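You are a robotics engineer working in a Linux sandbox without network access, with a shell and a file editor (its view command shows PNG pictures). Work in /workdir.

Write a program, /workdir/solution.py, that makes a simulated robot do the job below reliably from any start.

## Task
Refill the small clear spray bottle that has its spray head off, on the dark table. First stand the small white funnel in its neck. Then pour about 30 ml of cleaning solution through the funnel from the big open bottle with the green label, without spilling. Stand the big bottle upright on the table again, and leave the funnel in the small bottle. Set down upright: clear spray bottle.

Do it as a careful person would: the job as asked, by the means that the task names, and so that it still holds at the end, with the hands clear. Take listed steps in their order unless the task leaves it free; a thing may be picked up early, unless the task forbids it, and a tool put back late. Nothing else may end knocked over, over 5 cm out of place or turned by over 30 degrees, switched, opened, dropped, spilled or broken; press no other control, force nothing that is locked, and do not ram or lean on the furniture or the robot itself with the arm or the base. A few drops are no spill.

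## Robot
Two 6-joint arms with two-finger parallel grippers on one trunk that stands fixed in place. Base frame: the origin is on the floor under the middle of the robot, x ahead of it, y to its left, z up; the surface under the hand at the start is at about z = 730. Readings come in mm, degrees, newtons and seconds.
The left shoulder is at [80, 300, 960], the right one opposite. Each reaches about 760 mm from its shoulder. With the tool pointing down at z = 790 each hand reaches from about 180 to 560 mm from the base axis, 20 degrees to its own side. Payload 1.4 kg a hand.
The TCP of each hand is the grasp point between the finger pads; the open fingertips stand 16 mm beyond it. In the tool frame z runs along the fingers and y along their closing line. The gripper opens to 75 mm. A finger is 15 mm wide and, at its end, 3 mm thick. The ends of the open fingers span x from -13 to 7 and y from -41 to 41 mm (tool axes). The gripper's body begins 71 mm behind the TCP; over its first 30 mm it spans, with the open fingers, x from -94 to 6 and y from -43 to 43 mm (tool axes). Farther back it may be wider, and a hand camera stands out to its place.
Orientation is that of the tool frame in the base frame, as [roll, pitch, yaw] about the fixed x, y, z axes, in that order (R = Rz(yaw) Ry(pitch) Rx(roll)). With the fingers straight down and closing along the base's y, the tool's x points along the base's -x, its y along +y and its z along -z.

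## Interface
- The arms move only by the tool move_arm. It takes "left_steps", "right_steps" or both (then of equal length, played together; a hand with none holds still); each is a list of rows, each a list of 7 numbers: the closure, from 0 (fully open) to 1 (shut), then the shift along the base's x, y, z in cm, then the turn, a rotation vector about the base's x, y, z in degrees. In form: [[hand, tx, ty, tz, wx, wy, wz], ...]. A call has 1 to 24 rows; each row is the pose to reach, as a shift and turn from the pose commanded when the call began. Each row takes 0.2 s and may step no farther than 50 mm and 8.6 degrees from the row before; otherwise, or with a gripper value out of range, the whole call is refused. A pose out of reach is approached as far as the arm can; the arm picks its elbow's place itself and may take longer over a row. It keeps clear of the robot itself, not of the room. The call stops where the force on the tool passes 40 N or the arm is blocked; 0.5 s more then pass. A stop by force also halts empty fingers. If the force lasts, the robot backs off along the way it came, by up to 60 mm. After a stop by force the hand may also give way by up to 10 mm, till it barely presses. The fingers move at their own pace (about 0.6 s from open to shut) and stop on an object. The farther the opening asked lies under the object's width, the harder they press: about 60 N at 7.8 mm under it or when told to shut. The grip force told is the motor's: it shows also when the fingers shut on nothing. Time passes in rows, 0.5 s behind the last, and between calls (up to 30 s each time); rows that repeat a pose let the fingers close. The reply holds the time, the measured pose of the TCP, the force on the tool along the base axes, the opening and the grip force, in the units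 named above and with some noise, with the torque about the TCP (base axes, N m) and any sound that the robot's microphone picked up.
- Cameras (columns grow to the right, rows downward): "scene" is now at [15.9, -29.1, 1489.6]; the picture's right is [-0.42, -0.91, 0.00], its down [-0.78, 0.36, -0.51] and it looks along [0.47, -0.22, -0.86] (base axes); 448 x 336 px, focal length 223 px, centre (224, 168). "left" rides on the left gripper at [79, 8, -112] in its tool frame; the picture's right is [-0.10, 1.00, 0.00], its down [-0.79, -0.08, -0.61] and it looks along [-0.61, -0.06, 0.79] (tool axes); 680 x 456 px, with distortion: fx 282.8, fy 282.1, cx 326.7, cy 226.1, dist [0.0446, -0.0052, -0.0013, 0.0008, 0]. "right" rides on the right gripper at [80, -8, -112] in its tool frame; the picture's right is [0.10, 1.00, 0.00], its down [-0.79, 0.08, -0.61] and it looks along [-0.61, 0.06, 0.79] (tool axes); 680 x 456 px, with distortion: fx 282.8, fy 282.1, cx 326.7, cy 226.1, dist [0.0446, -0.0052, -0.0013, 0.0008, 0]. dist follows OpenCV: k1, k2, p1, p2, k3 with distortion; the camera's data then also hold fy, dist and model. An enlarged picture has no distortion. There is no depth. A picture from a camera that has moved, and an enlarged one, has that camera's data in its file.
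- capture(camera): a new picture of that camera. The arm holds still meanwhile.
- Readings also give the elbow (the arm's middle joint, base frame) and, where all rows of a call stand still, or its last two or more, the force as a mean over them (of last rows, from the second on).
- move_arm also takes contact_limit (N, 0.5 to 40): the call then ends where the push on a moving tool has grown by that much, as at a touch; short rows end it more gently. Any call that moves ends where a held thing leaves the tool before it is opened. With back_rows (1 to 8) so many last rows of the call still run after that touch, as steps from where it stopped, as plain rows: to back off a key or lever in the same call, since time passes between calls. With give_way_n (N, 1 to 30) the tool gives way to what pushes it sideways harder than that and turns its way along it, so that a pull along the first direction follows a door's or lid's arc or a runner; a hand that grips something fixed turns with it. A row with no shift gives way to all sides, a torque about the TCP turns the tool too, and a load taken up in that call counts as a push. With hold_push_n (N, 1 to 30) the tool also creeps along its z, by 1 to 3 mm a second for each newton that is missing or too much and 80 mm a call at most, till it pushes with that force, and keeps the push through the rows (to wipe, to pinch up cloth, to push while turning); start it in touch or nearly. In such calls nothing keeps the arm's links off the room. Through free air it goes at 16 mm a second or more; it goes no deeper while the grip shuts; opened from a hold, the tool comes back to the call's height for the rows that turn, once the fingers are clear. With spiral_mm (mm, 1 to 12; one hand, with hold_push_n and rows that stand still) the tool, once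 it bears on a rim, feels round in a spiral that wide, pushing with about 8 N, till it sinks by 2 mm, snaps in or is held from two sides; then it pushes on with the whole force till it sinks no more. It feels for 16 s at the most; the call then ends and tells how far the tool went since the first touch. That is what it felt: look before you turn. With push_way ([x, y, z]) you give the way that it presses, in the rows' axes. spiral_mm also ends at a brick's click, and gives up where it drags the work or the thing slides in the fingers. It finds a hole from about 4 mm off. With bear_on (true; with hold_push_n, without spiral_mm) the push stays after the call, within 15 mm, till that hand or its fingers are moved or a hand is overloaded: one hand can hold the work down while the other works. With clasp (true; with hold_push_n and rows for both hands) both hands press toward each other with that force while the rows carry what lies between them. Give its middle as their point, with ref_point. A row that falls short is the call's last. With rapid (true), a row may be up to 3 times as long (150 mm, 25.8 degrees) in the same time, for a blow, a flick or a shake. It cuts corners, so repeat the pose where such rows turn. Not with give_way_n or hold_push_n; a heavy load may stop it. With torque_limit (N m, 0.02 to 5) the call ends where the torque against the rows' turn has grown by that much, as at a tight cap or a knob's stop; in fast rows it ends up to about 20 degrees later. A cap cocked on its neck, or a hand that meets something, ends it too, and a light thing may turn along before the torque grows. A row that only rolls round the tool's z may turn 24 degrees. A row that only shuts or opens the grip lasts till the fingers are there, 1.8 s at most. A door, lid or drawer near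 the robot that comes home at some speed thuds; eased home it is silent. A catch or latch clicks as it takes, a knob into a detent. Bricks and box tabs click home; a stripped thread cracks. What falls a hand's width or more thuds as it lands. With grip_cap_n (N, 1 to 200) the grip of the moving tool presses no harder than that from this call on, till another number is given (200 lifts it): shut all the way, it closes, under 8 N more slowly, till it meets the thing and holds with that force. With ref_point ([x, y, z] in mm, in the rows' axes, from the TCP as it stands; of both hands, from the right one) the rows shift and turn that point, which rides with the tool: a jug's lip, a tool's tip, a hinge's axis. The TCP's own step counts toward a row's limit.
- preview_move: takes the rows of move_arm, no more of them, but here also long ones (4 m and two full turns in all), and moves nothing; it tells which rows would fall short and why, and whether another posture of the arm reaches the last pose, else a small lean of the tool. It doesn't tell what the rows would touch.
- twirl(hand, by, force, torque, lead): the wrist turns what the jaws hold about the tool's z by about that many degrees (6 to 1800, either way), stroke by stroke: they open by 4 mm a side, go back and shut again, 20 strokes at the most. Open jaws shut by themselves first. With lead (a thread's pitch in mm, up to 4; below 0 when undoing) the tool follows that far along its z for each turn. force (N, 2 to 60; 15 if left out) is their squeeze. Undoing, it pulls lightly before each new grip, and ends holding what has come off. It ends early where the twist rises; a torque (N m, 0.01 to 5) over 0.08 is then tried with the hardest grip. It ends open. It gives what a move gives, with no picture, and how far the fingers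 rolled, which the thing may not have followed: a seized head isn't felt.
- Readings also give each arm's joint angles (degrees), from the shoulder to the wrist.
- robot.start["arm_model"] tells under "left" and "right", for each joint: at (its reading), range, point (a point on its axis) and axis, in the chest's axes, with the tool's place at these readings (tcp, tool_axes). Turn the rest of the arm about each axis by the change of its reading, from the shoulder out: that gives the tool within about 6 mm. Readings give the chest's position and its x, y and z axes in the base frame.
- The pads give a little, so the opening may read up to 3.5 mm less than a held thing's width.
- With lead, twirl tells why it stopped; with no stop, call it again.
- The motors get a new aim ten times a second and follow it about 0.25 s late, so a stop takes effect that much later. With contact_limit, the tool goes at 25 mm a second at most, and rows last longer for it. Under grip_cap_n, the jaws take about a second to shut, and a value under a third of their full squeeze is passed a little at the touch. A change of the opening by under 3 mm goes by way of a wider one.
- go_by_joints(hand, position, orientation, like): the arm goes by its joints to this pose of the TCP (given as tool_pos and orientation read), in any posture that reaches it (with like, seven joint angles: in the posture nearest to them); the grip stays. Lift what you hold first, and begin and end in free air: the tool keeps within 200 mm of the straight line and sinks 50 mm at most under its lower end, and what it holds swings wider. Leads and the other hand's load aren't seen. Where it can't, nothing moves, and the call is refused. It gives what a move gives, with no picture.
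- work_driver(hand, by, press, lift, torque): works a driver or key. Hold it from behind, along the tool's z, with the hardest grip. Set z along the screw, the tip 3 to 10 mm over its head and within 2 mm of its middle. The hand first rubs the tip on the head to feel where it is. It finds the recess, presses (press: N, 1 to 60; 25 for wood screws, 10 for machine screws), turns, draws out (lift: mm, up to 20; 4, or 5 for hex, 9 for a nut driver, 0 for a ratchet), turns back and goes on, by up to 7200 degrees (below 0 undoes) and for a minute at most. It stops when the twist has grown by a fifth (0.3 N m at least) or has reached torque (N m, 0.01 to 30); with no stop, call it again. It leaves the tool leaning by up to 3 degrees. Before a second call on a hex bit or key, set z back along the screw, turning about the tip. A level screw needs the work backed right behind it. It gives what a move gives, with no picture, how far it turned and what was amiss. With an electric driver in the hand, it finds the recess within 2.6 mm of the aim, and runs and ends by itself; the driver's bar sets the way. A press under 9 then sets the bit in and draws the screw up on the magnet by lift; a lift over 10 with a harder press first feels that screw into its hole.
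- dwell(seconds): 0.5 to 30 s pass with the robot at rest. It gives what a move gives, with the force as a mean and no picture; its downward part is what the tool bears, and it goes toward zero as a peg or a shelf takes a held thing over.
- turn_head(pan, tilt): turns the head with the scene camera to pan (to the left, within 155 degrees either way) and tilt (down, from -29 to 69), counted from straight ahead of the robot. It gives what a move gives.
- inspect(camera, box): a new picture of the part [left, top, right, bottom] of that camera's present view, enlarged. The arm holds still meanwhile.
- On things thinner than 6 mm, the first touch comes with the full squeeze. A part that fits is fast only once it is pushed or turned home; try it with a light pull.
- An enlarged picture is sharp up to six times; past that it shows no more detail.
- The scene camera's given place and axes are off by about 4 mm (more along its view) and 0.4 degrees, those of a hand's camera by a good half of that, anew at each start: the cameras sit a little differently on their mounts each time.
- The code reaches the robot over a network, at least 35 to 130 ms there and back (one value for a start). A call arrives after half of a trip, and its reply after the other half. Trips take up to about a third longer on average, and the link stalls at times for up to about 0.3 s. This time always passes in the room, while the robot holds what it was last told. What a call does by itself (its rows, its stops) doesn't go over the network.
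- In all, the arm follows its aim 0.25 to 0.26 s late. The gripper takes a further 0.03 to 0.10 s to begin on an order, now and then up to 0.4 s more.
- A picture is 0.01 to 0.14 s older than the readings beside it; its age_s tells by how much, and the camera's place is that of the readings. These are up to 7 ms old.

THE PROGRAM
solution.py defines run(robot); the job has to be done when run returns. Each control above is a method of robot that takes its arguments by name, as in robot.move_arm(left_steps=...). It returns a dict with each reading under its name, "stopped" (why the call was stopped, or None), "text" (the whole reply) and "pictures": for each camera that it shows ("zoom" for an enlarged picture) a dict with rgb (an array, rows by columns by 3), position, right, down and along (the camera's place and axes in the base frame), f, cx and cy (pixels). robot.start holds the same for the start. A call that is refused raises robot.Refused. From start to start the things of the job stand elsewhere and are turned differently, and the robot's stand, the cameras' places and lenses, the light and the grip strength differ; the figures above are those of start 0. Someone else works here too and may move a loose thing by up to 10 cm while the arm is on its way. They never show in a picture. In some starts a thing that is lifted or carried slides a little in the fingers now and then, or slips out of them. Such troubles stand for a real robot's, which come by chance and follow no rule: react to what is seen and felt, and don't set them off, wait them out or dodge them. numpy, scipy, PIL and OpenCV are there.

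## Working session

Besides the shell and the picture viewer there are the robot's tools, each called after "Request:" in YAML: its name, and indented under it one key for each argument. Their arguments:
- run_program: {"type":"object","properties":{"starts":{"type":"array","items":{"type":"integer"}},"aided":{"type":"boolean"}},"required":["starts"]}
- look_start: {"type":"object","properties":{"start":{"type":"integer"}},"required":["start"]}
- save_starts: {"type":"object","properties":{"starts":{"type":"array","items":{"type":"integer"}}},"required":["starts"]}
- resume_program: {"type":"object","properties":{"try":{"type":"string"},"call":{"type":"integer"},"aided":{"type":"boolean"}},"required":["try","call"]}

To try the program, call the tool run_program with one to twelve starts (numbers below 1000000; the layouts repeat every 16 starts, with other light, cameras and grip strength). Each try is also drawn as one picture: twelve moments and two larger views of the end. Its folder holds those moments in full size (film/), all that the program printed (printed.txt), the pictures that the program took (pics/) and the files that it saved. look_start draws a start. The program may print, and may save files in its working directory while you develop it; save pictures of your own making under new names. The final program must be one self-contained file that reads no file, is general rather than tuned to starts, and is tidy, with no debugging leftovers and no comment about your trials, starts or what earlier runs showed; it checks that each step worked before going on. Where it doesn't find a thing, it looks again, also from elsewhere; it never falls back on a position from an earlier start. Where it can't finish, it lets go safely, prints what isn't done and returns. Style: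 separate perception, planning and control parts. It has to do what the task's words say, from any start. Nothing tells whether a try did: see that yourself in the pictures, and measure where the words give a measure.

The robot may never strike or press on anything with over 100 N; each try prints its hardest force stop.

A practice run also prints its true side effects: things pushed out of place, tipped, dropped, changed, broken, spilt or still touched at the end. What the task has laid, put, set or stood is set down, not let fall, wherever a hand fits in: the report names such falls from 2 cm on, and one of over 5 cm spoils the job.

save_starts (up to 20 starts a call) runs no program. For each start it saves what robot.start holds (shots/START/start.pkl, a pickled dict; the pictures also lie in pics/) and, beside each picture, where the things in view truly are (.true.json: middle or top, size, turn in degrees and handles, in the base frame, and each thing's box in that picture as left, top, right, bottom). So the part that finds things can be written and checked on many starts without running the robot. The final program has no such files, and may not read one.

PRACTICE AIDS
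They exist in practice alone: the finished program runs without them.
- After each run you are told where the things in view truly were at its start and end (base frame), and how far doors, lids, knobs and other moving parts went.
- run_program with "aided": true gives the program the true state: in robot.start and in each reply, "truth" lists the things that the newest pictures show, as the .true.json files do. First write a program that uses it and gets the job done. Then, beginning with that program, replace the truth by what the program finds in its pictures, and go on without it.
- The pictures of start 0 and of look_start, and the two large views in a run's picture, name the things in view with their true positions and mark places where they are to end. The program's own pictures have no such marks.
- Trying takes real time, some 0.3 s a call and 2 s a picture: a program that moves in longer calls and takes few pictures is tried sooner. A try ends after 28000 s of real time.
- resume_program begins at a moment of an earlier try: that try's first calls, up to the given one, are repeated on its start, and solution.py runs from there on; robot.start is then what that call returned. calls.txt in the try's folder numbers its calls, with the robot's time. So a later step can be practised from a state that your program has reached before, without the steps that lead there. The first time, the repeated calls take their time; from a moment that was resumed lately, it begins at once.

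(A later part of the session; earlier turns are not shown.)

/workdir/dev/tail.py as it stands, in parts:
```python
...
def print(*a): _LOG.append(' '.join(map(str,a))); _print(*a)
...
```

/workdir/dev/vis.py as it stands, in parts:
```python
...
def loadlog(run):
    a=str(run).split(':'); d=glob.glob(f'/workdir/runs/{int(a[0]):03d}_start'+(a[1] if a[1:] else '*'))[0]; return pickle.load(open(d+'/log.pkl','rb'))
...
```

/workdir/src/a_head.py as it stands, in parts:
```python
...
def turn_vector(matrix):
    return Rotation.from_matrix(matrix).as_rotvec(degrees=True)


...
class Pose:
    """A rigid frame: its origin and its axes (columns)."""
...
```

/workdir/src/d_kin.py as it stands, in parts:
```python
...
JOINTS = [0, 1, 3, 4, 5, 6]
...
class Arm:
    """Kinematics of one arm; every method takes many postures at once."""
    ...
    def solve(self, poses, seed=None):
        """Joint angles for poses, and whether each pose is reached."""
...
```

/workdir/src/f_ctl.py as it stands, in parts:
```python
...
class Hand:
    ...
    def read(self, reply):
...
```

View /tmp/a.png

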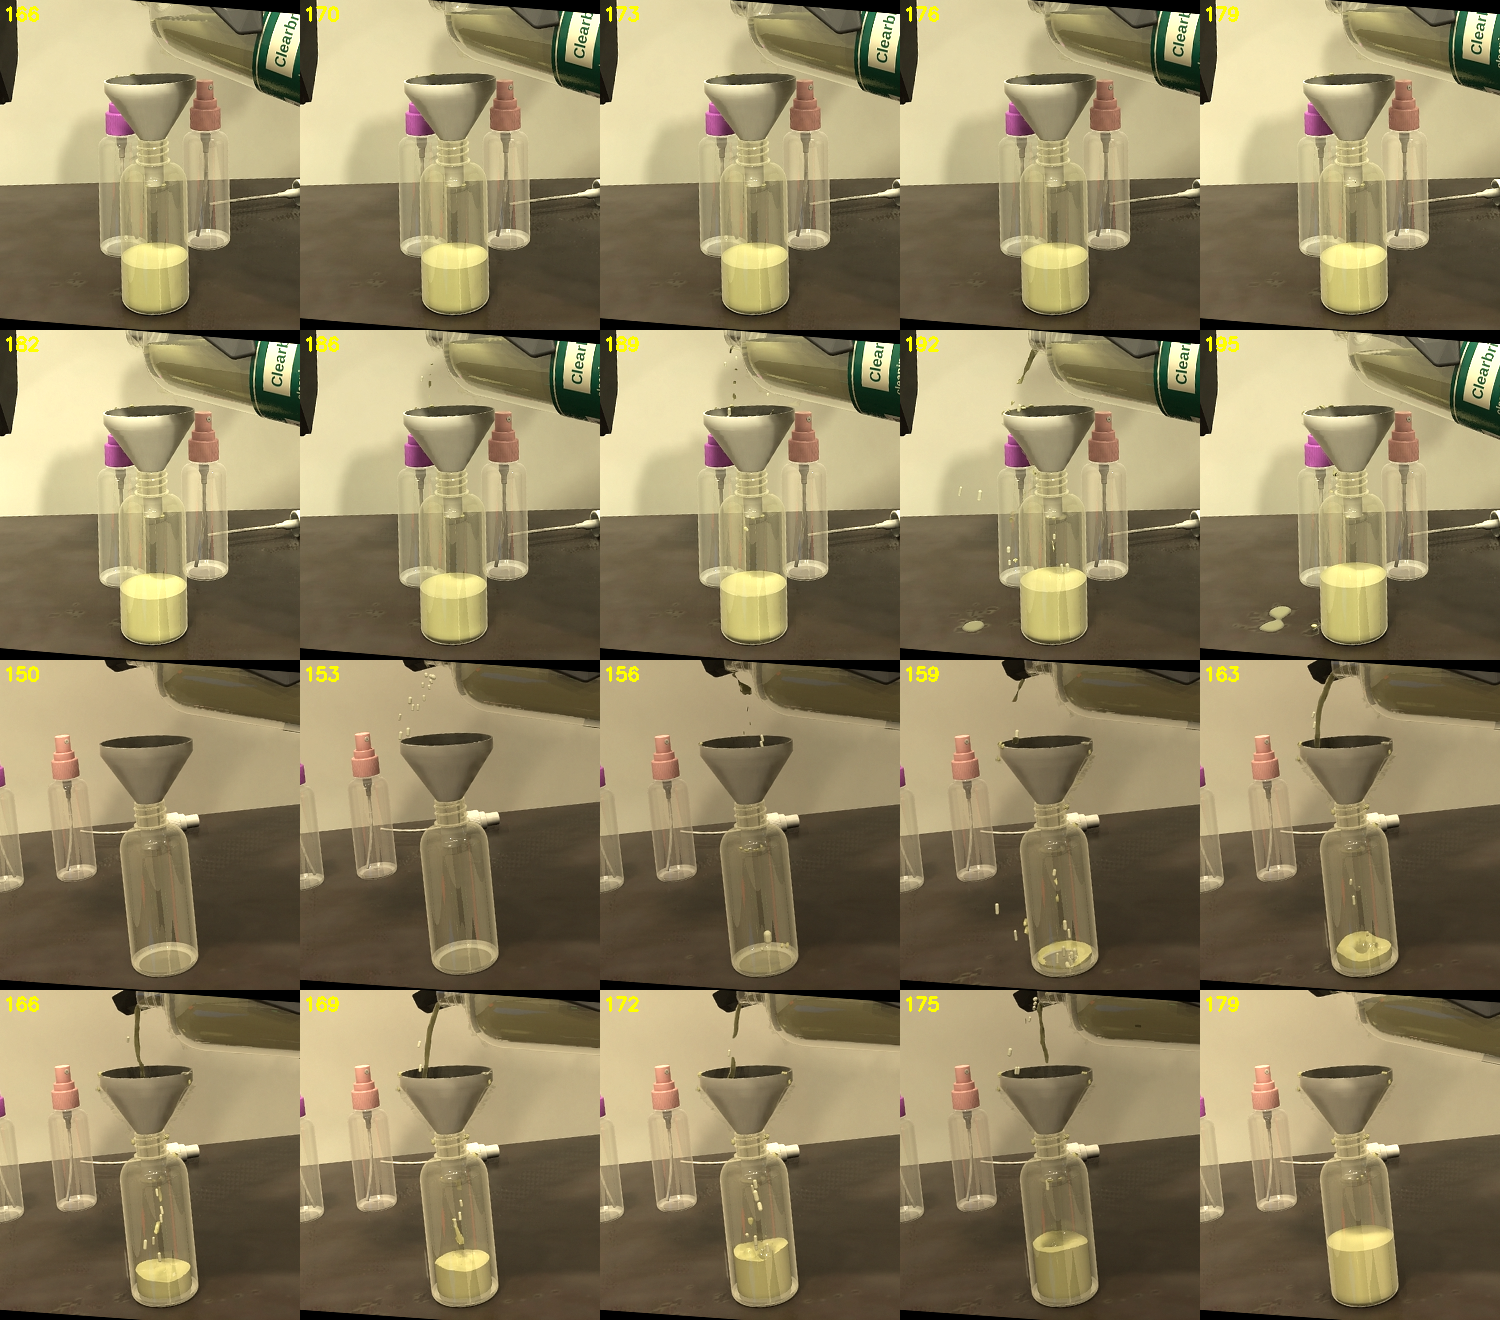

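View /tmp/b.png

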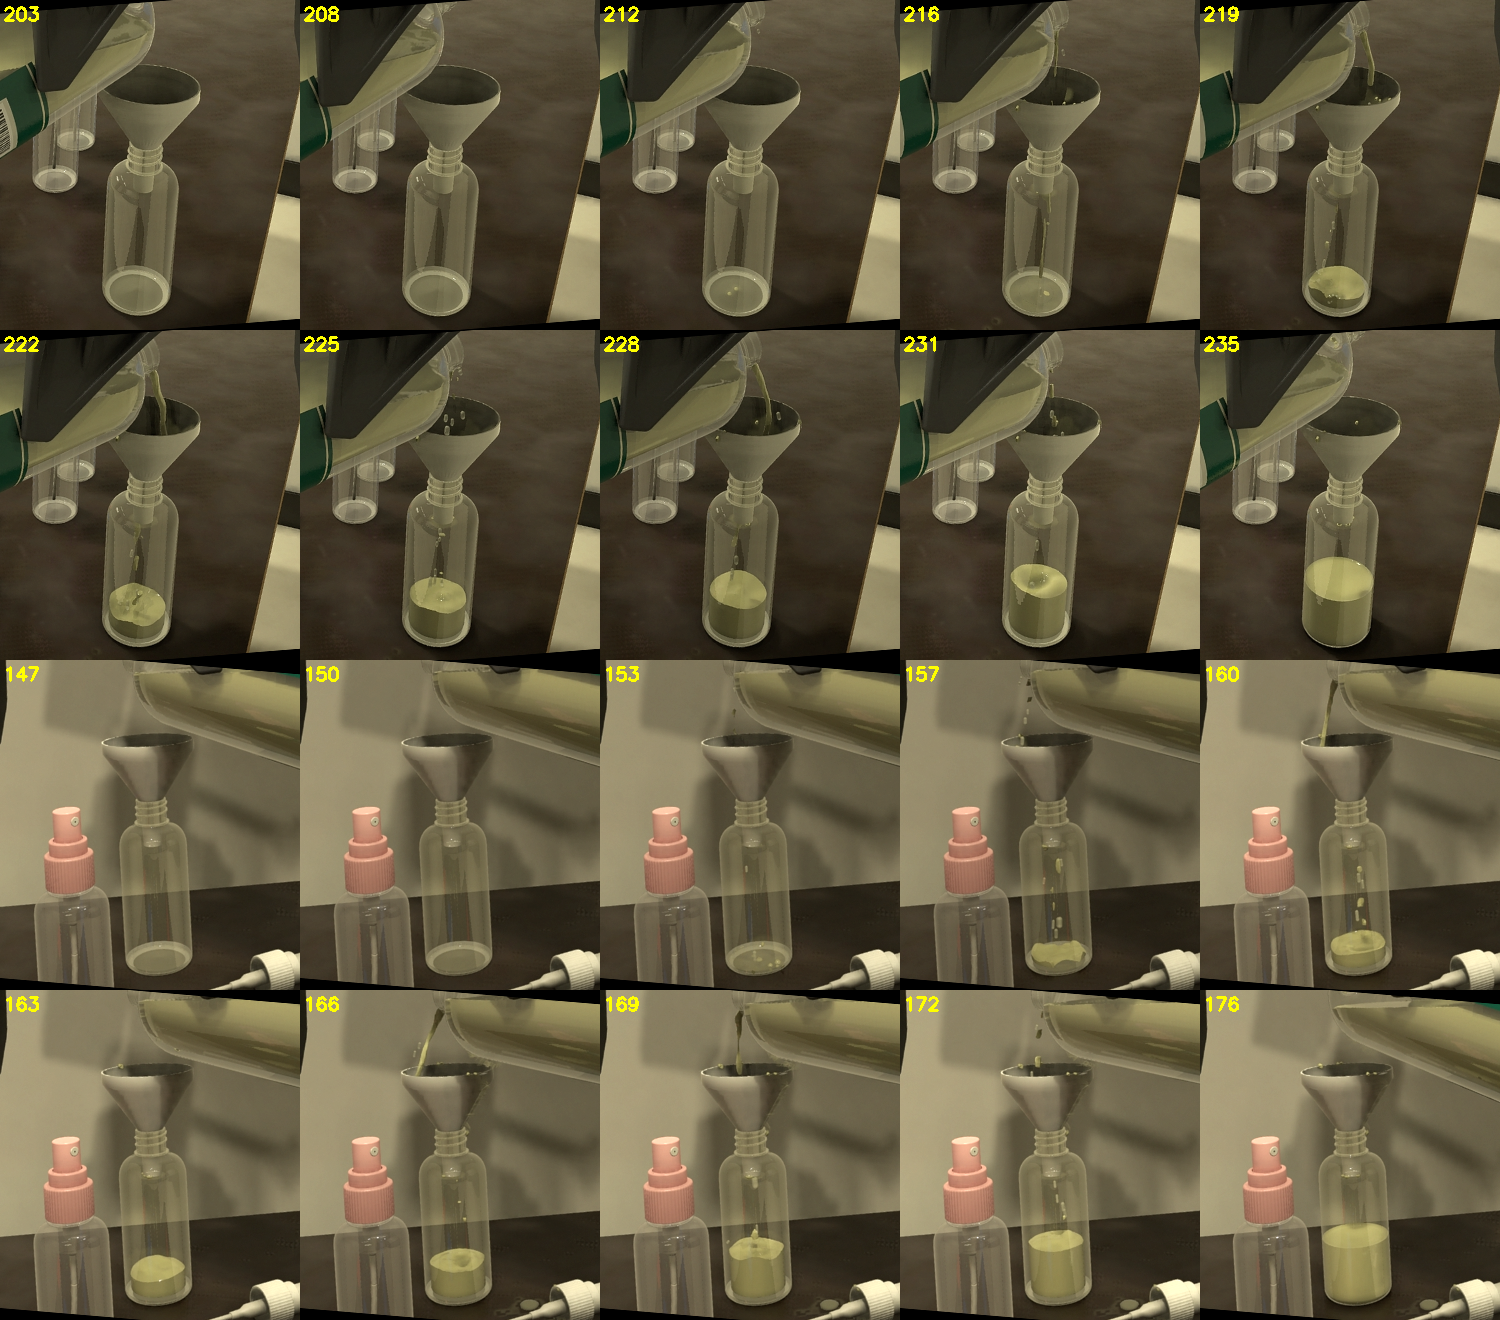

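```bash
cd /workdir; ls src dev; cat src/f_*.py
```

```text
dev:
a1.py
all_left.png
all_right.png
all_scene.png
build.sh
cal.py
ds.py
e1.py
e10.py
e11.py
e12.py
e13.py
e14.py
e15.py
e16.py
e17.py
e2.py
e3.py
e4.py
e5.py
e6.py
e7.py
e8.py
e9.py
ed.py
gd.py
jr.py
kin.py
lg.sh
lib0.py
loc.pkl
m.png
m1.png
m2.png
mont.py
o_0.txt
o_12.txt
o_4.txt
o_8.txt
o_a.txt
o_b.txt
rect.py
refit.py
rows.py
scenes.pkl
scenes_old.pkl
sf.py
src_ctx10
src_ctx11
src_ctx7
src_ctx8
src_ctx9
src_v1
summ.py
t1.py
t10.py
t11.py
t12.py
t13.py
t14.py
t15.py
t16.py
t17.py
t18.py
t19.py
t2.py
t20.py
t21.py
t22.py
t23.py
t24.py
t25.py
t26.py
t27.py
t3.py
t30.py
t31.py
t32.py
t33.py
t34.py
t35.py
t4.py
t40.py
t41.py
t42.py
t43.py
t44.py
t45.py
t46.py
t47.py
t48.py
t49.py
t5.py
t50.py
t51.py
t52.py
t53.py
t54.py
t55.py
t56.py
t57.py
t6.py
t60.py
t61.py
t7.py
t8.py
t9.py
tail.py
tr.py
vis.py
x0.py
x47.py
x48.py
x49.py

src:
a_head.py
b_fit.py
c_survey.py
d_kin.py
e_plan.py
f_ctl.py
g_job.py


# ======================================================================================
# Control
# ======================================================================================

class Trouble(Exception):
    """A step didn't work out."""
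    attempts = 1  # how many of the job's attempts it uses up


class Impasse(Trouble):
    """No way on can be seen, and trying again is unlikely to find one."""
    attempts = 4


# How far each joint's command has to lead before friction lets the joint move,
# and how far the joint gives to a torque (degrees to the newton metre).
FRICTION_LEAD = np.array([0.19, 0.48, 0.38, 0.30, 0.24, 0.21])
COMPLIANCE = np.array([0.8, 0.8, 0.8, 7.3, 7.3, 7.3])
SWINGS = (-50, -30, -14, 14, 30, 50)  # by which a held thing may have turned between the pads


class Camera:
    """Takes enlarged pictures of a place; frame() tells where the camera is."""

    def __init__(self, rig, name):
        picture = rig.robot.start["pictures"][name]
        self.rig, self.name, self.lens = rig, name, View(picture)
        self.bend = picture.get("dist", [0.0])[0]

    def frame(self):
        return self.lens.frame

    def pixels(self, points):
        local = self.frame().into(points)
        flat = local[:, :2] / np.maximum(local[:, 2:], 1.0)
        return self.lens.centre + self.lens.f * flat * (1 + self.bend * np.minimum(np.sum(flat ** 2, 1, keepdims=True), 3))

    def picture(self, box):
        box = [int(round(edge)) for edge in box]
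        return self.placed(View(self.rig.robot.inspect(camera=self.name, box=box)["pictures"]["zoom"]))

    def zoom(self, points=None, margin=0.0):
        """A picture of some points and a margin round them, or of the whole view."""
        size = np.array(self.lens.size, float)
        middle, half = size / 2, size / 2
        if points is not None:
            pixels = self.pixels(points)
            low, high = np.clip(pixels.min(0), 0, size), np.clip(pixels.max(0), 0, size)
            margin *= self.lens.f / max(self.frame().into(points.mean(0))[2], 60)
            half = size * np.clip(((high - low + 2 * margin) / size).max(), 1 / 6, 1) / 2
            middle = np.clip((low + high) / 2, half, size - half)
        return self.rig.masked(self.picture((*(middle - half), *(middle + half))), self.name)

    def panorama(self, points, overview):
        """One large picture of some points, joined from pictures enlarged four times."""
        size = np.array(self.lens.size)
        tile, pixels = size // 4, np.clip(self.pixels(points), 0, size)
        counts = np.clip(np.ceil(np.ptp(pixels, axis=0) / tile), 1, 4).astype(int)
        corner = np.clip((pixels.min(0) + pixels.max(0) - counts * tile) // 2, 0, size - counts * tile)
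        corners = [[corner + tile * (column, row) for column in range(counts[0])] for row in range(counts[1])]
        tiles = [[self.picture((*low, *(low + tile))) for low in row] for row in corners]
        return self.rig.masked(joined(tiles, overview), self.name)

    def sight(self, shape, guess, reach, others=()):
        """Where a thing is that should be within reach of a guess; others are (shape, place) of what may hide it."""
        for _ in range(2):
            view = self.zoom(shape.surface(guess), 0.8 * reach + 3)
            hide_nearer(view, others, guess)
            sighting = locate(view, shape, guess, reach)
            if sighting.good or (reach <= 10 and sighting.will_do(shape)):
                return sighting.place
            reach += 20
        raise Trouble(f"the {shape.name} isn't where it was")

    def placed(self, view):
        self.lens.frame = view.frame
        return view


class HandCamera(Camera):
    def __init__(self, rig, hand):
        super().__init__(rig, hand.side)
        self.hand, self.calibrated = hand, False
        self.mount = Pose(hand.pose.into(self.lens.frame.p), hand.pose.R.T @ self.lens.frame.R)

    def frame(self):
        return Pose(self.hand.pose.out(self.mount.p), self.hand.pose.R @ self.mount.R)

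    def placed(self, view):
        view.frame = self.frame()
        return view

    def calibrate(self):
        """Corrects the camera's place on the hand by where it sees the fingertips."""
        tips = Fingertips(self.hand.pose, self.hand.opening)
        view = self.zoom(tips.points, 12)
        view.hidden[:] = 0
        sighting = fit(view, tips, search(view, tips, tips.place, 7)[0], tips.place, 2.0, 0.001, loose=1.5)
        if sighting.match > 0.6:
            self.mount = self.mount.shifted((tips.place.foot - sighting.place.foot) @ self.hand.pose.R)
            self.calibrated = True


@dataclass
class Load:
    """A held thing: its place in the tool's frame and its weight in N.

    It goes back to its origin by the poses of way_back, the last first, and by the posture above.
    """
    shape: Shape
    held: Place
    origin: Place
    above: np.ndarray
    way_back: tuple = ()
    weight: float = 0.0
    uses: int = 0  # how often a step has been begun with this grip


class Hand:
    """One arm and its gripper. Commands lead each joint by its friction and by its sag under a load."""

    def __init__(self, rig, side):
        self.rig, self.side = rig, side
        self.arm = Arm(rig.robot.start, side)
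        self.read(rig.robot.start)
        self.aim, self.command = self.pose, self.joints
        self.leads = np.array([-FRICTION_LEAD, FRICTION_LEAD])
        self.closure = 0.0
        self.load = None
        self.camera = HandCamera(rig, self)

    def read(self, reply):
        self.pose = Pose(np.array(reply[f"{self.side}_tool_pos"], float),
                         Rotation.from_euler("xyz", reply[f"{self.side}_orientation"], degrees=True).as_matrix())
        rounded = np.array(reply[f"{self.side}_joint angles"], float)[JOINTS]
        self.joints = self.arm.solve([self.pose], rounded)[0][0]
        self.opening = float(reply[f"{self.side}_opening"])
        self.grip_force = float(reply[f"{self.side}_grip_force"])
        self.force = np.array(reply[f"{self.side}_wrist_force"], float)

    def send(self, poses, closures=None, **options):
        """Plays one row for each pose. Where the robot won't go on, the hand goes back a little the way it came."""
        if not poses[0].near(self.aim, 45, 8):
            self.send([self.aim.toward(poses[0], part) for part in np.linspace(0, 1, 13)[1:]])
        way = [self.aim, *poses]
        reply = self.rows(poses, closures or [self.closure] * len(poses), **options)
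        if reply["stopped"]:
            raise Trouble(str(reply["stopped"]))
        if "out of reach" in reply["text"]:
            self.rows([next((pose for pose in way if pose.near(self.pose, 40, 7)), self.pose)], [self.closure])
            self.command = self.joints
            raise Trouble(f"the {self.side} arm can't go on")

    def rows(self, poses, closures, **options):
        rows = [[float(value) for value in (closure, *(pose.p - self.aim.p) / 10, *turn_vector(pose.R @ self.aim.R.T))]
                for pose, closure in zip(poses, closures)]
        reply = self.rig.take(self.rig.robot.move_arm(**{f"{self.side}_steps": rows}, **options))
        self.aim, self.closure = poses[-1], closures[-1]
        if reply["stopped"] or "out of reach" in reply["text"]:
            self.aim, self.command = self.pose, self.joints
        return reply

    def sag(self, path):
        """How far the held thing's weight bends each joint in some postures."""
        if self.load is None:
            return np.zeros_like(path)
        p, R, pivots, axes = self.arm.chain(path)
        lever = (p + R @ self.load.held.at(0.35 * self.load.shape.height))[:, None] - pivots
        return COMPLIANCE * np.sum(np.cross(lever / 1000, -self.load.weight * UP) * axes, -1)

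    def play(self, path, learn=True):
        """One call through a few postures. With learn, the leads are corrected by how it ended."""
        start, anchor, way, commands = self.joints, self.joints, np.zeros(6), [self.command]
        for joints, sag in zip(path, self.sag(path)):
            moving = np.abs(joints - anchor) > 0.06
            way, anchor = np.where(moving, np.sign(joints - anchor), way), np.where(moving, joints, anchor)
            led = np.clip(anchor + np.where(way > 0, self.leads[1], self.leads[0]) - sag, *(self.arm.limits + [0.3, -0.3]).T)
            commands.append(np.where(way != 0, led, commands[-1]))
        self.send(self.arm.poses(commands[1:]))
        self.command, lag = commands[-1], anchor - self.joints
        if np.abs(lag).max() > 5:
            raise Trouble(f"the {self.side} arm lags behind")
        if learn:
            concerned = np.array([way < 0, way > 0]) | (np.abs(anchor - start) > 3)
            self.leads += np.where(concerned & (np.abs(lag) > 0.08), np.clip(0.6 * lag, -1.0, 1.0), 0)

    def follow(self, path, speed=150.0, learn=True):
        """Goes along a path of joint angles, easing in and out; speed is the hand's, in mm/s."""
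        path = np.vstack([self.joints, path])
        p, R = self.arm.chain(path)[:2]
        steps = np.maximum(np.linalg.norm(np.diff(p, axis=0), axis=1),
                           6 * np.linalg.norm(turn_vector(R[1:] @ R[:-1].transpose(0, 2, 1)), axis=1))
        bends = np.abs(np.diff(path, axis=0)).max(1) * np.interp(self.arm.slack(path[1:]), (10, 40), (8, 2.5))
        run = np.r_[0, np.cumsum(np.maximum(steps, bends) + 1e-6)]
        rows = run[-1] / (0.2 * min(speed, 170))
        calls = int(rows / 18) + 1
        count = min(int(np.ceil(1.2 * rows / calls)) + 1, 24)
        pace = np.minimum(np.minimum(np.arange(count) + 1, count - np.arange(count) - 0.5), 3.0)
        for call in range(calls):
            marks = (call + np.cumsum(pace) / pace.sum()) * run[-1] / calls
            self.play(np.array([np.interp(marks, run, column) for column in path.T]).T, learn)

    def go(self, pose, speed=60.0, learn=True):
        """Goes straight to a pose, or nearly to one that is just out of reach."""
        path = straight(self.arm, [self.pose, self.arm.within_reach(pose, self.joints)], self.joints)
        if path is None:
            raise Trouble(f"the {self.side} arm can't reach {np.round(pose.p)}")
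        self.follow(path[1:], speed, learn)

    def creep(self, shift):
        """Goes on by a few millimetres. A joint that keeps its way keeps its lead, so the hand doesn't jerk."""
        step = self.arm.solve([self.pose.shifted(shift)], self.joints)[0][0] - self.joints
        onward = step * (self.command - self.joints - self.leads.mean(0)) > 0
        turned_back = self.joints + step + 0.8 * np.where(step > 0, self.leads[1], self.leads[0])
        command = np.where(onward, self.command + step, np.where(np.abs(step) > 0.04, turned_back, self.command))
        self.send(self.arm.poses(np.linspace(self.command, command, 4)[1:]))
        self.command = command

    def set_opening(self, opening, rows=2, force=None):
        closures = np.linspace(self.closure, np.clip(1 - opening / FULL_OPENING, 0, 1), rows + 1)[1:]
        options = {} if force is None else {"grip_cap_n": force}
        self.send([self.aim] * rows, list(closures), **options)

    def load_place(self):
        return self.load.held.out_of(self.pose)

    def holds(self):
        return self.load is not None and self.opening > 2 * self.load.shape.radius - 8

    def check_load(self, view=None, strict=True):
        """Looks how the held thing lies in the fingers now. Returns its place. Unless strict, it need only be felt."""
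        shape, guess = self.load.shape, self.load_place()
        view = view or self.camera.zoom(shape.surface(guess), 10)
        sightings = [fit_held(view, shape, guess, 4, 6, loose) for loose in (2.5, 8.0, 1.0)]
        if max(sighting.match for sighting in sightings) < 0.65:
            swung = [self.load.held.out_of(self.pose.turned(angle * self.pose.R[:, 1], self.pose.p)) for angle in SWINGS]
            sightings += [fit_held(view, shape, place, 6, 8, 8.0) for place in swung]
        sighting = likeliest_hold(sightings, guess, self.pose.p)
        if not self.holds() or (strict and not sighting.will_do(shape)):
            raise Trouble(f"the {shape.name} isn't in the fingers as it should be")
        if sighting.will_do(shape):
            self.load.held = sighting.place.into(self.pose)
        return self.load_place()

    def notice_slide(self):
        """Whether the held thing's top has clearly moved in the fingers. Only then is its new place taken."""
        held, top = self.load.held, self.load.shape.height
        self.check_load(strict=False)
        if np.linalg.norm(self.load.held.at(top) - held.at(top)) < 6.0:
            self.load.held = held
        return self.load.held is not held

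    def drift(self, pose, vertical):
        """How far things will seem to shift on the way to a pose, as the hand leans by as much as the vertical seems to."""
        way = pose.p - self.pose.p
        return turn(turn_between(vertical, UP)) @ way - way

    def pose_for(self, place):
        """The tool's pose that brings the held thing to a place."""
        now = self.load_place()
        return self.pose.turned(turn_between(now.axis, place.axis), now.foot).shifted(place.foot - now.foot)


class Rig:
    """The robot: two hands and the head's camera."""

    def __init__(self, robot):
        self.robot, self.time = robot, 0.0
        self.hands = {side: Hand(self, side) for side in ("left", "right")}
        self.head = Camera(self, "scene")

    def take(self, reply):
        for hand in self.hands.values():
            hand.read(reply)
        self.time = float(reply["t"])
        return reply

    def wait(self, seconds):
        self.take(self.robot.dwell(seconds=seconds))

    def other(self, hand):
        return self.hands[OTHER[hand.side]]

    def turn_head(self, pan, tilt):
        self.take(self.robot.turn_head(pan=float(pan), tilt=float(tilt)))
        return self.head.zoom()

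    def masked(self, view, camera):
        """Marks what the robot itself hides in a view."""
        view.hide(np.array([[x, y, z] for x, y, z in np.stack(np.meshgrid(*np.transpose(BEAM)), -1).reshape(-1, 3)]))
        for hand in self.hands.values():
            margin = 1.5 if camera == hand.side else 6.0
            for hull in finger_hulls(hand.opening):
                view.hide(hand.pose.out(hull), margin)
            if camera != hand.side:
                centres, radii = hand.arm.balls(hand.joints, hand_balls(hand.opening))
                view.hide_balls(centres[0][radii > 11.9], radii[radii > 11.9] + margin)
        return view
```

```bash
cd /workdir; cat dev/build.sh; cat dev/tail.py; sed -n '/^def plan_pours/,/^def plan_lookout/p' solution.py | head -90; grep -n "SKEW\|skew" solution.py
```

```text
#!/bin/bash
# build.sh [extra files...] : dev build.  build.sh final : the clean program
cd /workdir
if [ "$1" = final ]; then cat src/[a-y]_*.py > solution.py; else cat src/[a-y]_*.py "$@" dev/tail.py > solution.py; fi
python3 -m py_compile solution.py && wc -l solution.py


# ---- dev instrumentation ----
import pickle as _pk, time as _time, traceback as _tb, json as _json
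np.set_printoptions(suppress=True,precision=1,linewidth=200)
_FITS=[]; _CALLS=[]; _TRUTH={}; _NOW=[0.0]; _VIEWS=[]
def _pack(view):
    if not hasattr(view,'_id'):
        view._id=len(_VIEWS)
        _VIEWS.append(dict(jpg=cv2.imencode('.jpg',view.rgb[:,:,::-1].astype('u1'),[cv2.IMWRITE_JPEG_QUALITY,96,cv2.IMWRITE_JPEG_SAMPLING_FACTOR,cv2.IMWRITE_JPEG_SAMPLING_FACTOR_444])[1],p=view.frame.p,R=view.frame.R,f=view.f,centre=view.centre,call=len(_CALLS),t=_NOW[0],cam=_CALLS[-1][1].get('camera') if _CALLS else None))
    _VIEWS[view._id]['hidden']=cv2.imencode('.png',view.hidden)[1]
    return view._id
_fit=fit
def fit(view,shape,start,prior,*a,**k):
    r=_fit(view,shape,start,prior,*a,**k)
    _FITS.append(dict(view=_pack(view),hidden=cv2.imencode('.png',view.hidden)[1],shape=shape.name,tips=getattr(shape,'points',None),start=(start.foot,start.axis),prior=(prior.foot,prior.axis),a=a,k=k,foot=r.place.foot,axis=r.place.axis,seen=r.seen,match=r.match,truth=dict(_TRUTH)))
    return r
_masked=Rig.masked
def _z(self,*a,**k):
    v=_masked(self,*a,**k); _pack(v); return v
Rig.masked=_z
class _Proxy:
    def __init__(s,r): s._r=r; s.start=r.start; s.Refused=r.Refused; s._see(r.start)
    def _see(s,r):
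        _NOW[0]=r.get('t',_NOW[0])
        for t in r.get('truth',[]): _TRUTH[t['name']]=t
    def __getattr__(s,n):
        def call(**k):
            r=getattr(s._r,n)(**k); s._see(r)
            _CALLS.append((n,k,{a:b for a,b in r.items() if a!='pictures'}))
            extra=[l for l in r['text'].split('\n') if not l.startswith(('left_','right_','chest','head','t:','taken')) and 'joints allow' not in l and 'times; it has' not in l]
            if extra or r['stopped']: print('   [%d %s]'%(len(_CALLS),n),r['stopped'],extra)
            return r
        return call
_LOG=[]; _print=print
def print(*a): _LOG.append(' '.join(map(str,a))); _print(*a)
def dbg(*a): _LOG.append(' '.join(map(str,['%5.1f #%d f%d v%d'%(_NOW[0],len(_CALLS),len(_FITS),len(_VIEWS))]+[round(float(x),2) if isinstance(x,(float,np.floating)) else x for x in a])))
def truth(n):
    t=_TRUTH.get({'F':'small white funnel','S':'white-topped spray bottle','B':'solution bottle'}[n]); return t and {k:v for k,v in t.items() if k not in('name','size')}
def _tr(n):
    t=truth(n); return '' if not t else '%s%s t%d'%(n,[int(x) for x in t['centre']],t['tilt'])
def _wrap(cls,name,after):
    f=getattr(cls,name)
    def g(self,*a,**k):
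        r=f(self,*a,**k); after(self,r,*a,**k); return r
    setattr(cls,name,g)
def _pl(p): return '%s %s'%(p.foot,np.degrees(p.axis[:2]))
def _sm(): return 's%.2f m%.2f'%(_FITS[-1]['seen'],max(f['match'] for f in _FITS[-3:]))+(' (rigid %.2f cone %.2f body %.2f)'%tuple(f['match'] for f in _FITS[-3:]) if "bottle's body" in _FITS[-1]['shape'] else '')
_K={'funnel':'F','solution bottle':'B'}
_wrap(Job,'survey',lambda s,r: dbg('survey',[(a.name,b.foot[:2].round().tolist()) for a,b in s.scene.things]))
_wrap(Camera,'sight',lambda s,r,shape,*a: dbg('sight',s.name,shape.name,_pl(r),_sm(),_tr(_K.get(shape.name,'S'))))
_wrap(Hand,"check_load",lambda s,r,*a,**k: dbg('held',s.load.held.at(57 if s.load.shape is FUNNEL else 78),np.degrees(s.load.held.axis),_sm(),'open',s.opening,s.grip_force,'| at',r.at(s.load.shape.height/2),'t%.1f'%angle_between(r.axis,UP),_tr(_K[s.load.shape.name])))
_wrap(Job,"funnel_and_bottle",lambda s,r,*a,**k: dbg('tip',upright_frame(r[1].place,94).into(r[0].foot),'a%.1f'%(upright_frame(r[1].place,94).into(r[0].foot)@unit(np.cross(a[0].pose.R[:,1],UP))),'small',_pl(r[1].place),_sm(),_tr('S')))
_wrap(Hand,'go',lambda s,r,pose,*a,**k: np.linalg.norm(s.pose.p-pose.p)>7 and dbg('   go err',s.pose.p-pose.p,turn_vector(s.pose.R@pose.R.T)))
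_wrap(Gauge,'level',lambda s,r,v: dbg('level',r,_tr('B')))
_wrap(Job,'bring_to_funnel',lambda s,r,h,p: dbg('rim',r.p,np.degrees(r.R[:2,2]),_tr('F'),'centre-rim',h.load_place().at(78)-r.p))
_wrap(HandCamera,'calibrate',lambda s,r: dbg('calibrate',s.calibrated,s.mount.p,_sm()))
_wrap(Job,'travel',lambda s,r,h,q: dbg('travel',h.side,h.pose.p,'lag',h.joints-q))
def _how(c):
    if not isinstance(c,Choice): return c
    return '%.0f %s'%(c.score,str(c.how if not isinstance(c.how,tuple) else c.how[2:] or c.how).replace('np.int64',''))
_wrap(Job,'plan',lambda s,r,f,*a: dbg('plan',r and [_how(c) for c in r]))
_wrap(Job,'move_origin',lambda s,r,l,m: dbg('move origin','%.0f'%m.score,m.how))
class _Replay:
    """Serves the first calls from an earlier try's log (for resume_program)."""
    def __init__(s,r,run,n):
        import glob
        d='/workdir/runs/'+run; L=_pk.load(open(d+'/log.pkl','rb'))
        def pic(f): p=_json.load(open(f[:-4]+'.json')); p['rgb']=cv2.imread(f)[:,:,::-1]; return p
        s._r=r; s.Refused=r.Refused; s.start=dict(L['start'],pictures={c:pic(d+'/pics/000_%s.png'%c) for c in('left','right','scene')})
        s._calls=L['calls'][:n]; s._pics=sorted(glob.glob(d+'/pics/*_zoom.png')); s._pic=pic; s._aims={}
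    def __getattr__(s,n):
        if not s._calls: return getattr(s._r,n)
        def call(**k):
            name,kk,r=s._calls.pop(0); assert name==n,(name,n,len(s._calls)); r=dict(r,pictures={})
            if n=='inspect': r['pictures']['zoom']=s._pic(s._pics.pop(0))
            for side,h in _RIG[0].hands.items():
                a=s._aims.setdefault(side,h.aim)
                if side+'_steps' in kk:
                    row=kk[side+'_steps'][-1]; s._aims[side]=Pose(a.p+10*np.array(row[1:4]),turn(row[4:])@a.R)
                if not s._calls:
                    assert n=='inspect'
                    print('replayed; aim off by',np.linalg.norm(h.aim.p-s._aims[side].p).round(2)); h.aim=s._aims[side]
            return r
        return call
_RIG=[]; _wrap(Rig,'__init__',lambda s,r,*a: _RIG.append(s))
_run=run
def run(robot):
    t0=_time.time()
    if 'REPLAY' in globals(): robot=_Replay(robot,*REPLAY)
    try: _run(_Proxy(robot))
    except SystemError: pass
    except Exception: print(_tb.format_exc())
    _pk.dump(dict(fits=_FITS,views=_VIEWS,calls=_CALLS,truth=_TRUTH,start={a:b for a,b in robot.start.items() if a!='pictures'}),open('log.pkl','wb'))
    open('log.txt','w').write('\n'.join(_LOG)+'\n')
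    print('real %.0f cpu %.0f'%(_time.time()-t0,_time.process_time()))
def plan_pours(space, eye, held):
    ready = space.scene.place_of(READY)
    rim = upright_frame(ready, READY.height)
    pours = [Pour(yaw, skew) for skew in (-45, -37, -28, -15, 15, 28, 37, 45) for yaw in YAWS]
    return ranked(space, pours, [pour.course(held, rim) for pour in pours], lambda pour: (
        0.5 * sight_gap(space.scene.without(READY), pour.peek(held, rim).out(eye), ready, (10, 60)) - 0.1 * abs(abs(pour.skew) - 30)))


def plan_lookout(space, eye, load):
1197:    skew: float
1205:        in_tool = held_axes(held) @ turn(self.skew * UP)
1213:        return self.pose(held, rim, 60, (32, 1.3 * self.skew - 112 * np.sign(self.skew), 20))
1226:    pours = [Pour(yaw, skew) for skew in (-45, -37, -28, -15, 15, 28, 37, 45) for yaw in YAWS]
1228:        0.5 * sight_gap(space.scene.without(READY), pour.peek(held, rim).out(eye), ready, (10, 60)) - 0.1 * abs(abs(pour.skew) - 30)))
```

```bash
cd /workdir; ls runs/040_start144 runs/039_start136; cat dev/vis.py; cat dev/t51.py; grep -n "def held_axes" -A8 solution.py; sed -n '/^class Arm/,/^def [a-z]/p' solution.py
```

```text
runs/039_start136:
calls.txt
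film.png
log.pkl
log.txt
printed.txt
solution.py

runs/040_start144:
calls.txt
film.png
log.pkl
log.txt
printed.txt
solution.py
import json,pickle,glob,os,sys,time
exec(''.join(open(f).read() for f in sorted(glob.glob('/workdir/src/[a-y]_*.py'))))
np.set_printoptions(suppress=True,precision=2,linewidth=200)
def loadpic(f):
    p=json.load(open(f[:-4]+'.json')); p['rgb']=cv2.imread(f)[:,:,::-1]; return p
def draw(view,items,gain=1.6,label=''):
    im=np.clip(view.rgb[:,:,::-1]*gain,0,255).astype('u1').copy()
    im[view.hidden>0]=im[view.hidden>0]//2+np.uint8([40,0,0])
    for shape,place,col in items:
        P,N=shape.outline(view,place)
        for u in view.project(P):
            if np.abs(u).max()<3000: cv2.circle(im,(int(u[0]*16),int(u[1]*16)),14,col,-1,cv2.LINE_AA,4)
    cv2.putText(im,label,(3,14),0,0.5,(0,255,255),1)
    return im
def mont(ims,cols,w=600,out='/workdir/dev/m.png'):
    h=int(max(i.shape[0]*w/i.shape[1] for i in ims)); r=[]
    for i in ims:
        i=cv2.resize(i,(w,int(i.shape[0]*w/i.shape[1])),interpolation=cv2.INTER_AREA if i.shape[1]>w else cv2.INTER_CUBIC); r.append(np.pad(i,((0,h-i.shape[0]),(0,0),(0,0))))
    while len(r)%cols: r.append(np.zeros_like(r[0]))
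    cv2.imwrite(out,np.vstack([np.hstack(r[i:i+cols]) for i in range(0,len(r),cols)]))
SH={s.name:s for s in list(globals().values()) if isinstance(s,Shape)}
def loadlog(run):
    a=str(run).split(':'); d=glob.glob(f'/workdir/runs/{int(a[0]):03d}_start'+(a[1] if a[1:] else '*'))[0]; return pickle.load(open(d+'/log.pkl','rb'))
def getview(L,i,hidden=None):
    d=L['views'][i]; R=d['R']
    v=View(dict(rgb=cv2.imdecode(d['jpg'],1)[:,:,::-1],position=d['p'],right=R[:,0],down=R[:,1],along=R[:,2],f=d['f'],cx=d['centre'][0]+.5,cy=d['centre'][1]+.5))
    v.hidden=cv2.imdecode(d['hidden'] if hidden is None else hidden,0); return v
def fitshape(F):
    if F['shape']=='fingertips':
        s=Fingertips.__new__(Fingertips); s.points=F['tips']; s.place=Place(s.points.mean(0),UP); return s
    return SH[F['shape']]
def showfits(L,idx,gain=1.5):
    ims=[]
    for i in idx:
        F=L['fits'][i]; v=getview(L,F['view'],F['hidden'])
        ims.append(draw(v,[(fitshape(F),Place(F['foot'],F['axis']),(0,0,255))],gain,'f%d v%d t%.0f seen %.2f match %.2f'%(i,F['view'],L['views'][F['view']]['t'],F['seen'],F['match'])))
    return ims
exec(open('/workdir/dev/vis.py').read())
ims=[]
for run in sys.argv[2:]:
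    L=loadlog(run); d=glob.glob('/workdir/runs/%03d_start%s'%(int(run.split(':')[0]),run.split(':')[1]))[0]
    ls=[l.split() for l in open(d+'/log.txt') if ' level ' in l]
    k=next(i for i,l in enumerate(ls) if float(l[5])>3)
    for l in (ls[k-2:]+[ls[-1]]*9)[:int(sys.argv[1])]:
        v=getview(L,int(l[3][1:])-1); v.hidden[:]=0; im=draw(v,[],1.5)[::-1,::-1]; w=im.shape[1]
        im=np.ascontiguousarray(im[:,w//5:-w//5]); cv2.putText(im,'%s L%s %s'%(run,l[5],l[-1]),(3,20),0,0.7,(0,255,255),2); ims.append(im)
mont(ims,int(sys.argv[1]),300)
1013:def held_axes(held):
1014-    """The axes of a held thing in the tool's frame: ahead, along the fingers' closing line, and its own."""
1015-    ahead = unit(np.cross([0, 1, 0], held.axis))
1016-    return np.c_[ahead, np.cross(held.axis, ahead), held.axis]
1017-
1018-
1019-def carrying_pose(held, place, yaw):
1020-    """The pose of a tool that heads along yaw and has a held thing at a place."""
1021-    R = upright_frame(place).R @ turn(yaw * UP) @ held_axes(held).T
class Arm:
    """Kinematics of one arm; every method takes many postures at once."""

    def __init__(self, start, side):
        self.side, model = side, start["arm_model"][side]
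        chest = Pose(np.array(start["chest position"], float), np.array(start["chest axes"], float).T)
        self.zero = np.array(model["at"], float)[JOINTS]
        self.limits = np.array(model["range"], float)[JOINTS]
        self.pivots = chest.out(model["point"])[JOINTS]
        self.axes = unit(np.array(model["axis"], float)[JOINTS] @ chest.R.T)
        self.tool = Pose(chest.out(model["tcp"]), Rotation.from_matrix(chest.R @ np.array(model["tool_axes"]).T).as_matrix())
        self.base = self.pivots[0]

    def chain(self, joints):
        """The tool's origins and axes, and each joint's pivot and axis."""
        joints = np.atleast_2d(joints)
        R, shift = np.tile(np.eye(3), (len(joints), 1, 1)), np.zeros((len(joints), 3))
        pivots, axes = [], []
        for pivot, axis, angle in zip(self.pivots, self.axes, (joints - self.zero).T):
            pivots.append(R @ pivot + shift)
            axes.append(R @ axis)
            R = R @ turn(angle[:, None] * axis)
            shift = pivots[-1] - R @ pivot
        return R @ self.tool.p + shift, R @ self.tool.R, np.stack(pivots, 1), np.stack(axes, 1)

    def poses(self, joints):
        return [Pose(p, R) for p, R in zip(*self.chain(joints)[:2])]

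    def solve(self, poses, seed=None):
        """Joint angles for poses, and whether each pose is reached."""
        want_p, want_R = np.array([pose.p for pose in poses]), np.array([pose.R for pose in poses])
        joints = np.tile([0.0, 20.0, 100.0, 20.0, 90.0, 0.0] if seed is None else seed, (len(poses), 1))
        if seed is None:
            way = want_p + want_R @ [-44, 0, -165] - self.base
            joints[:, 0] = np.degrees(np.arctan2(way[:, 1], way[:, 0])) * self.axes[0, 2]
        miss = np.full(len(poses), np.inf)
        for _ in range(30):
            busy = miss > 0.01
            if not busy.any():
                break
            p, R, pivots, axes = self.chain(joints[busy])
            error = np.c_[want_p[busy] - p, 200 * np.radians(turn_vector(want_R[busy] @ R.transpose(0, 2, 1)))]
            miss[busy] = np.linalg.norm(error, axis=1)
            slopes = np.concatenate([np.cross(axes, p[:, None] - pivots), 200 * axes], 2)
            step = np.degrees(np.linalg.solve(slopes @ slopes.transpose(0, 2, 1) + 25 * np.eye(6), slopes @ error[..., None])[..., 0])
            step /= np.maximum(np.abs(step).max(1, keepdims=True) / 25, 1)
            joints[busy] = np.clip(joints[busy] + step, *self.limits.T)
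        return joints, miss < 0.5

    def slack(self, joints):
        """How much farther the wrist could go before the elbow is straight."""
        shoulder, elbow, wrist = self.chain(joints)[2][:, 1:4].transpose(1, 0, 2)
        return np.linalg.norm([elbow - shoulder, wrist - elbow], axis=-1).sum(0) - np.linalg.norm(wrist - shoulder, axis=-1)

    def leeway(self, joints):
        """The room, in mm of the hand's way, before a joint's limit, a straight wrist or a straight elbow."""
        limits = self.limits + [[0, 0], [0, 0], [22, 0], [0, 0], [15, -15], [0, 0]]
        return np.minimum(2.5 * np.minimum(joints - limits[:, 0], limits[:, 1] - joints).min(-1), self.slack(joints) - LEAST_SLACK)

    def within_reach(self, pose, seed):
        """A pose, drawn a little toward the shoulder if it would stretch the arm too far."""
        poses = [pose.shifted(distance * unit(self.pivots[1] - pose.p)) for distance in range(30)]
        joints, reached = self.solve(poses, seed)
        return poses[np.argmax(reached & (self.slack(joints) > LEAST_SLACK))]

    def balls(self, joints, tool_balls):
        """Centres and radii of balls that cover the hand, what it holds and the arm's links."""
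        p, R, pivots, axes = self.chain(joints)
        wrist = p + R @ [-44, 0, -165]
        outward = unit(np.cross(axes[:, 3], pivots[:, 3] - wrist))
        outward *= np.sign(np.sum(outward * (pivots[:, 4] - wrist), 1))[:, None]
        links = [wrist + 35 * outward, wrist + 65 * outward]
        links += [pivots[:, 3] + part * (pivots[:, 2] - pivots[:, 3]) for part in np.linspace(0, 1, 6)]
        links += [pivots[:, 2] + part * (pivots[:, 1] - pivots[:, 2]) for part in (0.2, 0.4, 0.6)]
        centres = np.concatenate([p[:, None] + tool_balls[:, :3] @ R.transpose(0, 2, 1), np.stack(links, 1)], 1)
        return centres, np.r_[tool_balls[:, 3], 38, 38, 40, 38, 38, 38, 42, 48, 42, 36, 36]

    def body(self, joints, tool_balls):
        """The balls (x, y, z, radius) of all the postures together, without the small ones."""
        centres, radii = self.balls(joints, tool_balls[(tool_balls[:, 3] > 10) | (tool_balls[:, 2] > 0)])
        return np.c_[centres.reshape(-1, 3), np.tile(radii, len(centres))]

    def gap_to_upper_arm(self, joints, points):
        pivots = self.chain(joints)[2]
        shoulder, bone = pivots[:, None, 1], pivots[:, None, 2] - pivots[:, None, 1]
        part = np.clip(np.sum((points - shoulder) * bone, -1) / np.sum(bone ** 2, -1), 0, 1)
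        return np.minimum(np.linalg.norm(points - shoulder - part[..., None] * bone, axis=-1) - 40,
                          np.linalg.norm(points - self.base, axis=-1) - 65)


def room_border(table, robot_balls):
```

```bash
cd /workdir; cat > dev/t62.py <<'E'
# motion of the holder during the pour: joints and the bottle's middle, step by step
exec(open('/workdir/dev/vis.py').read())
for run in sys.argv[1:]:
    L=loadlog(run); d=glob.glob('/workdir/runs/%03d_start%s'%(int(run.split(':')[0]),run.split(':')[1]))[0]
    T=open(d+'/log.txt').read().split('\n')
    ls=[l.split() for l in T if ' level ' in l]
    c0=int(ls[0][1][1:]); mv=[c for c in L['calls'][:c0] if c[0]=='move_arm'][-1]; side=[k for k in mv[1] if k.endswith('_steps')][0][:-6]
    arm=Arm(L['start'],side); print(run,side,[l for l in T if ' plan ' in l][-1][20:260])
    prev=None
    for l in ls:
        r=L['calls'][int(l[1][1:])-1][2]
        P=Pose(np.array(r[side+'_tool_pos']),Rotation.from_euler('xyz',r[side+'_orientation'],degrees=True).as_matrix())
        q=arm.solve([P],np.array(r[side+'_joint angles'])[JOINTS])[0][0]
        mv=[c for c in L['calls'][:int(l[1][1:])] if c[0]=='move_arm'][-1]
        if prev: print(l[0],'L%5s'%l[5],l[-1],'rows',len(mv[1][side+'_steps']),'dq',q-prev[1],'dp',P.p-prev[0].p,'dR',turn_vector(P.R@prev[0].R.T))
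        prev=(P,q)
E
python3 dev/t62.py 40:144 40:146 40:147
```

```text
40:144 right plan ['right', '24 Grip(yaw=(-15), pitch=33, height=74, pad=(-3, 0, 0))', '24 Pour(yaw=(-60), skew=-15)', '28 (Pose(p=array([377.9, 179.9, 904.3]), R=array([[ 0.2,  1. , -0.2],\n       [ 0.6, -0.3, -0.7],\n       [-0.8,  0. , -0.6]])), -12.Traceback (most recent call last):
  File "/workdir/dev/t62.py", line 12, in <module>
    P=Pose(np.array(r[side+'_tool_pos']),Rotation.from_euler('xyz',r[side+'_orientation'],degrees=True).as_matrix())
                    ~^^^^^^^^^^^^^^^^^^
KeyError: 'right_tool_pos'
```

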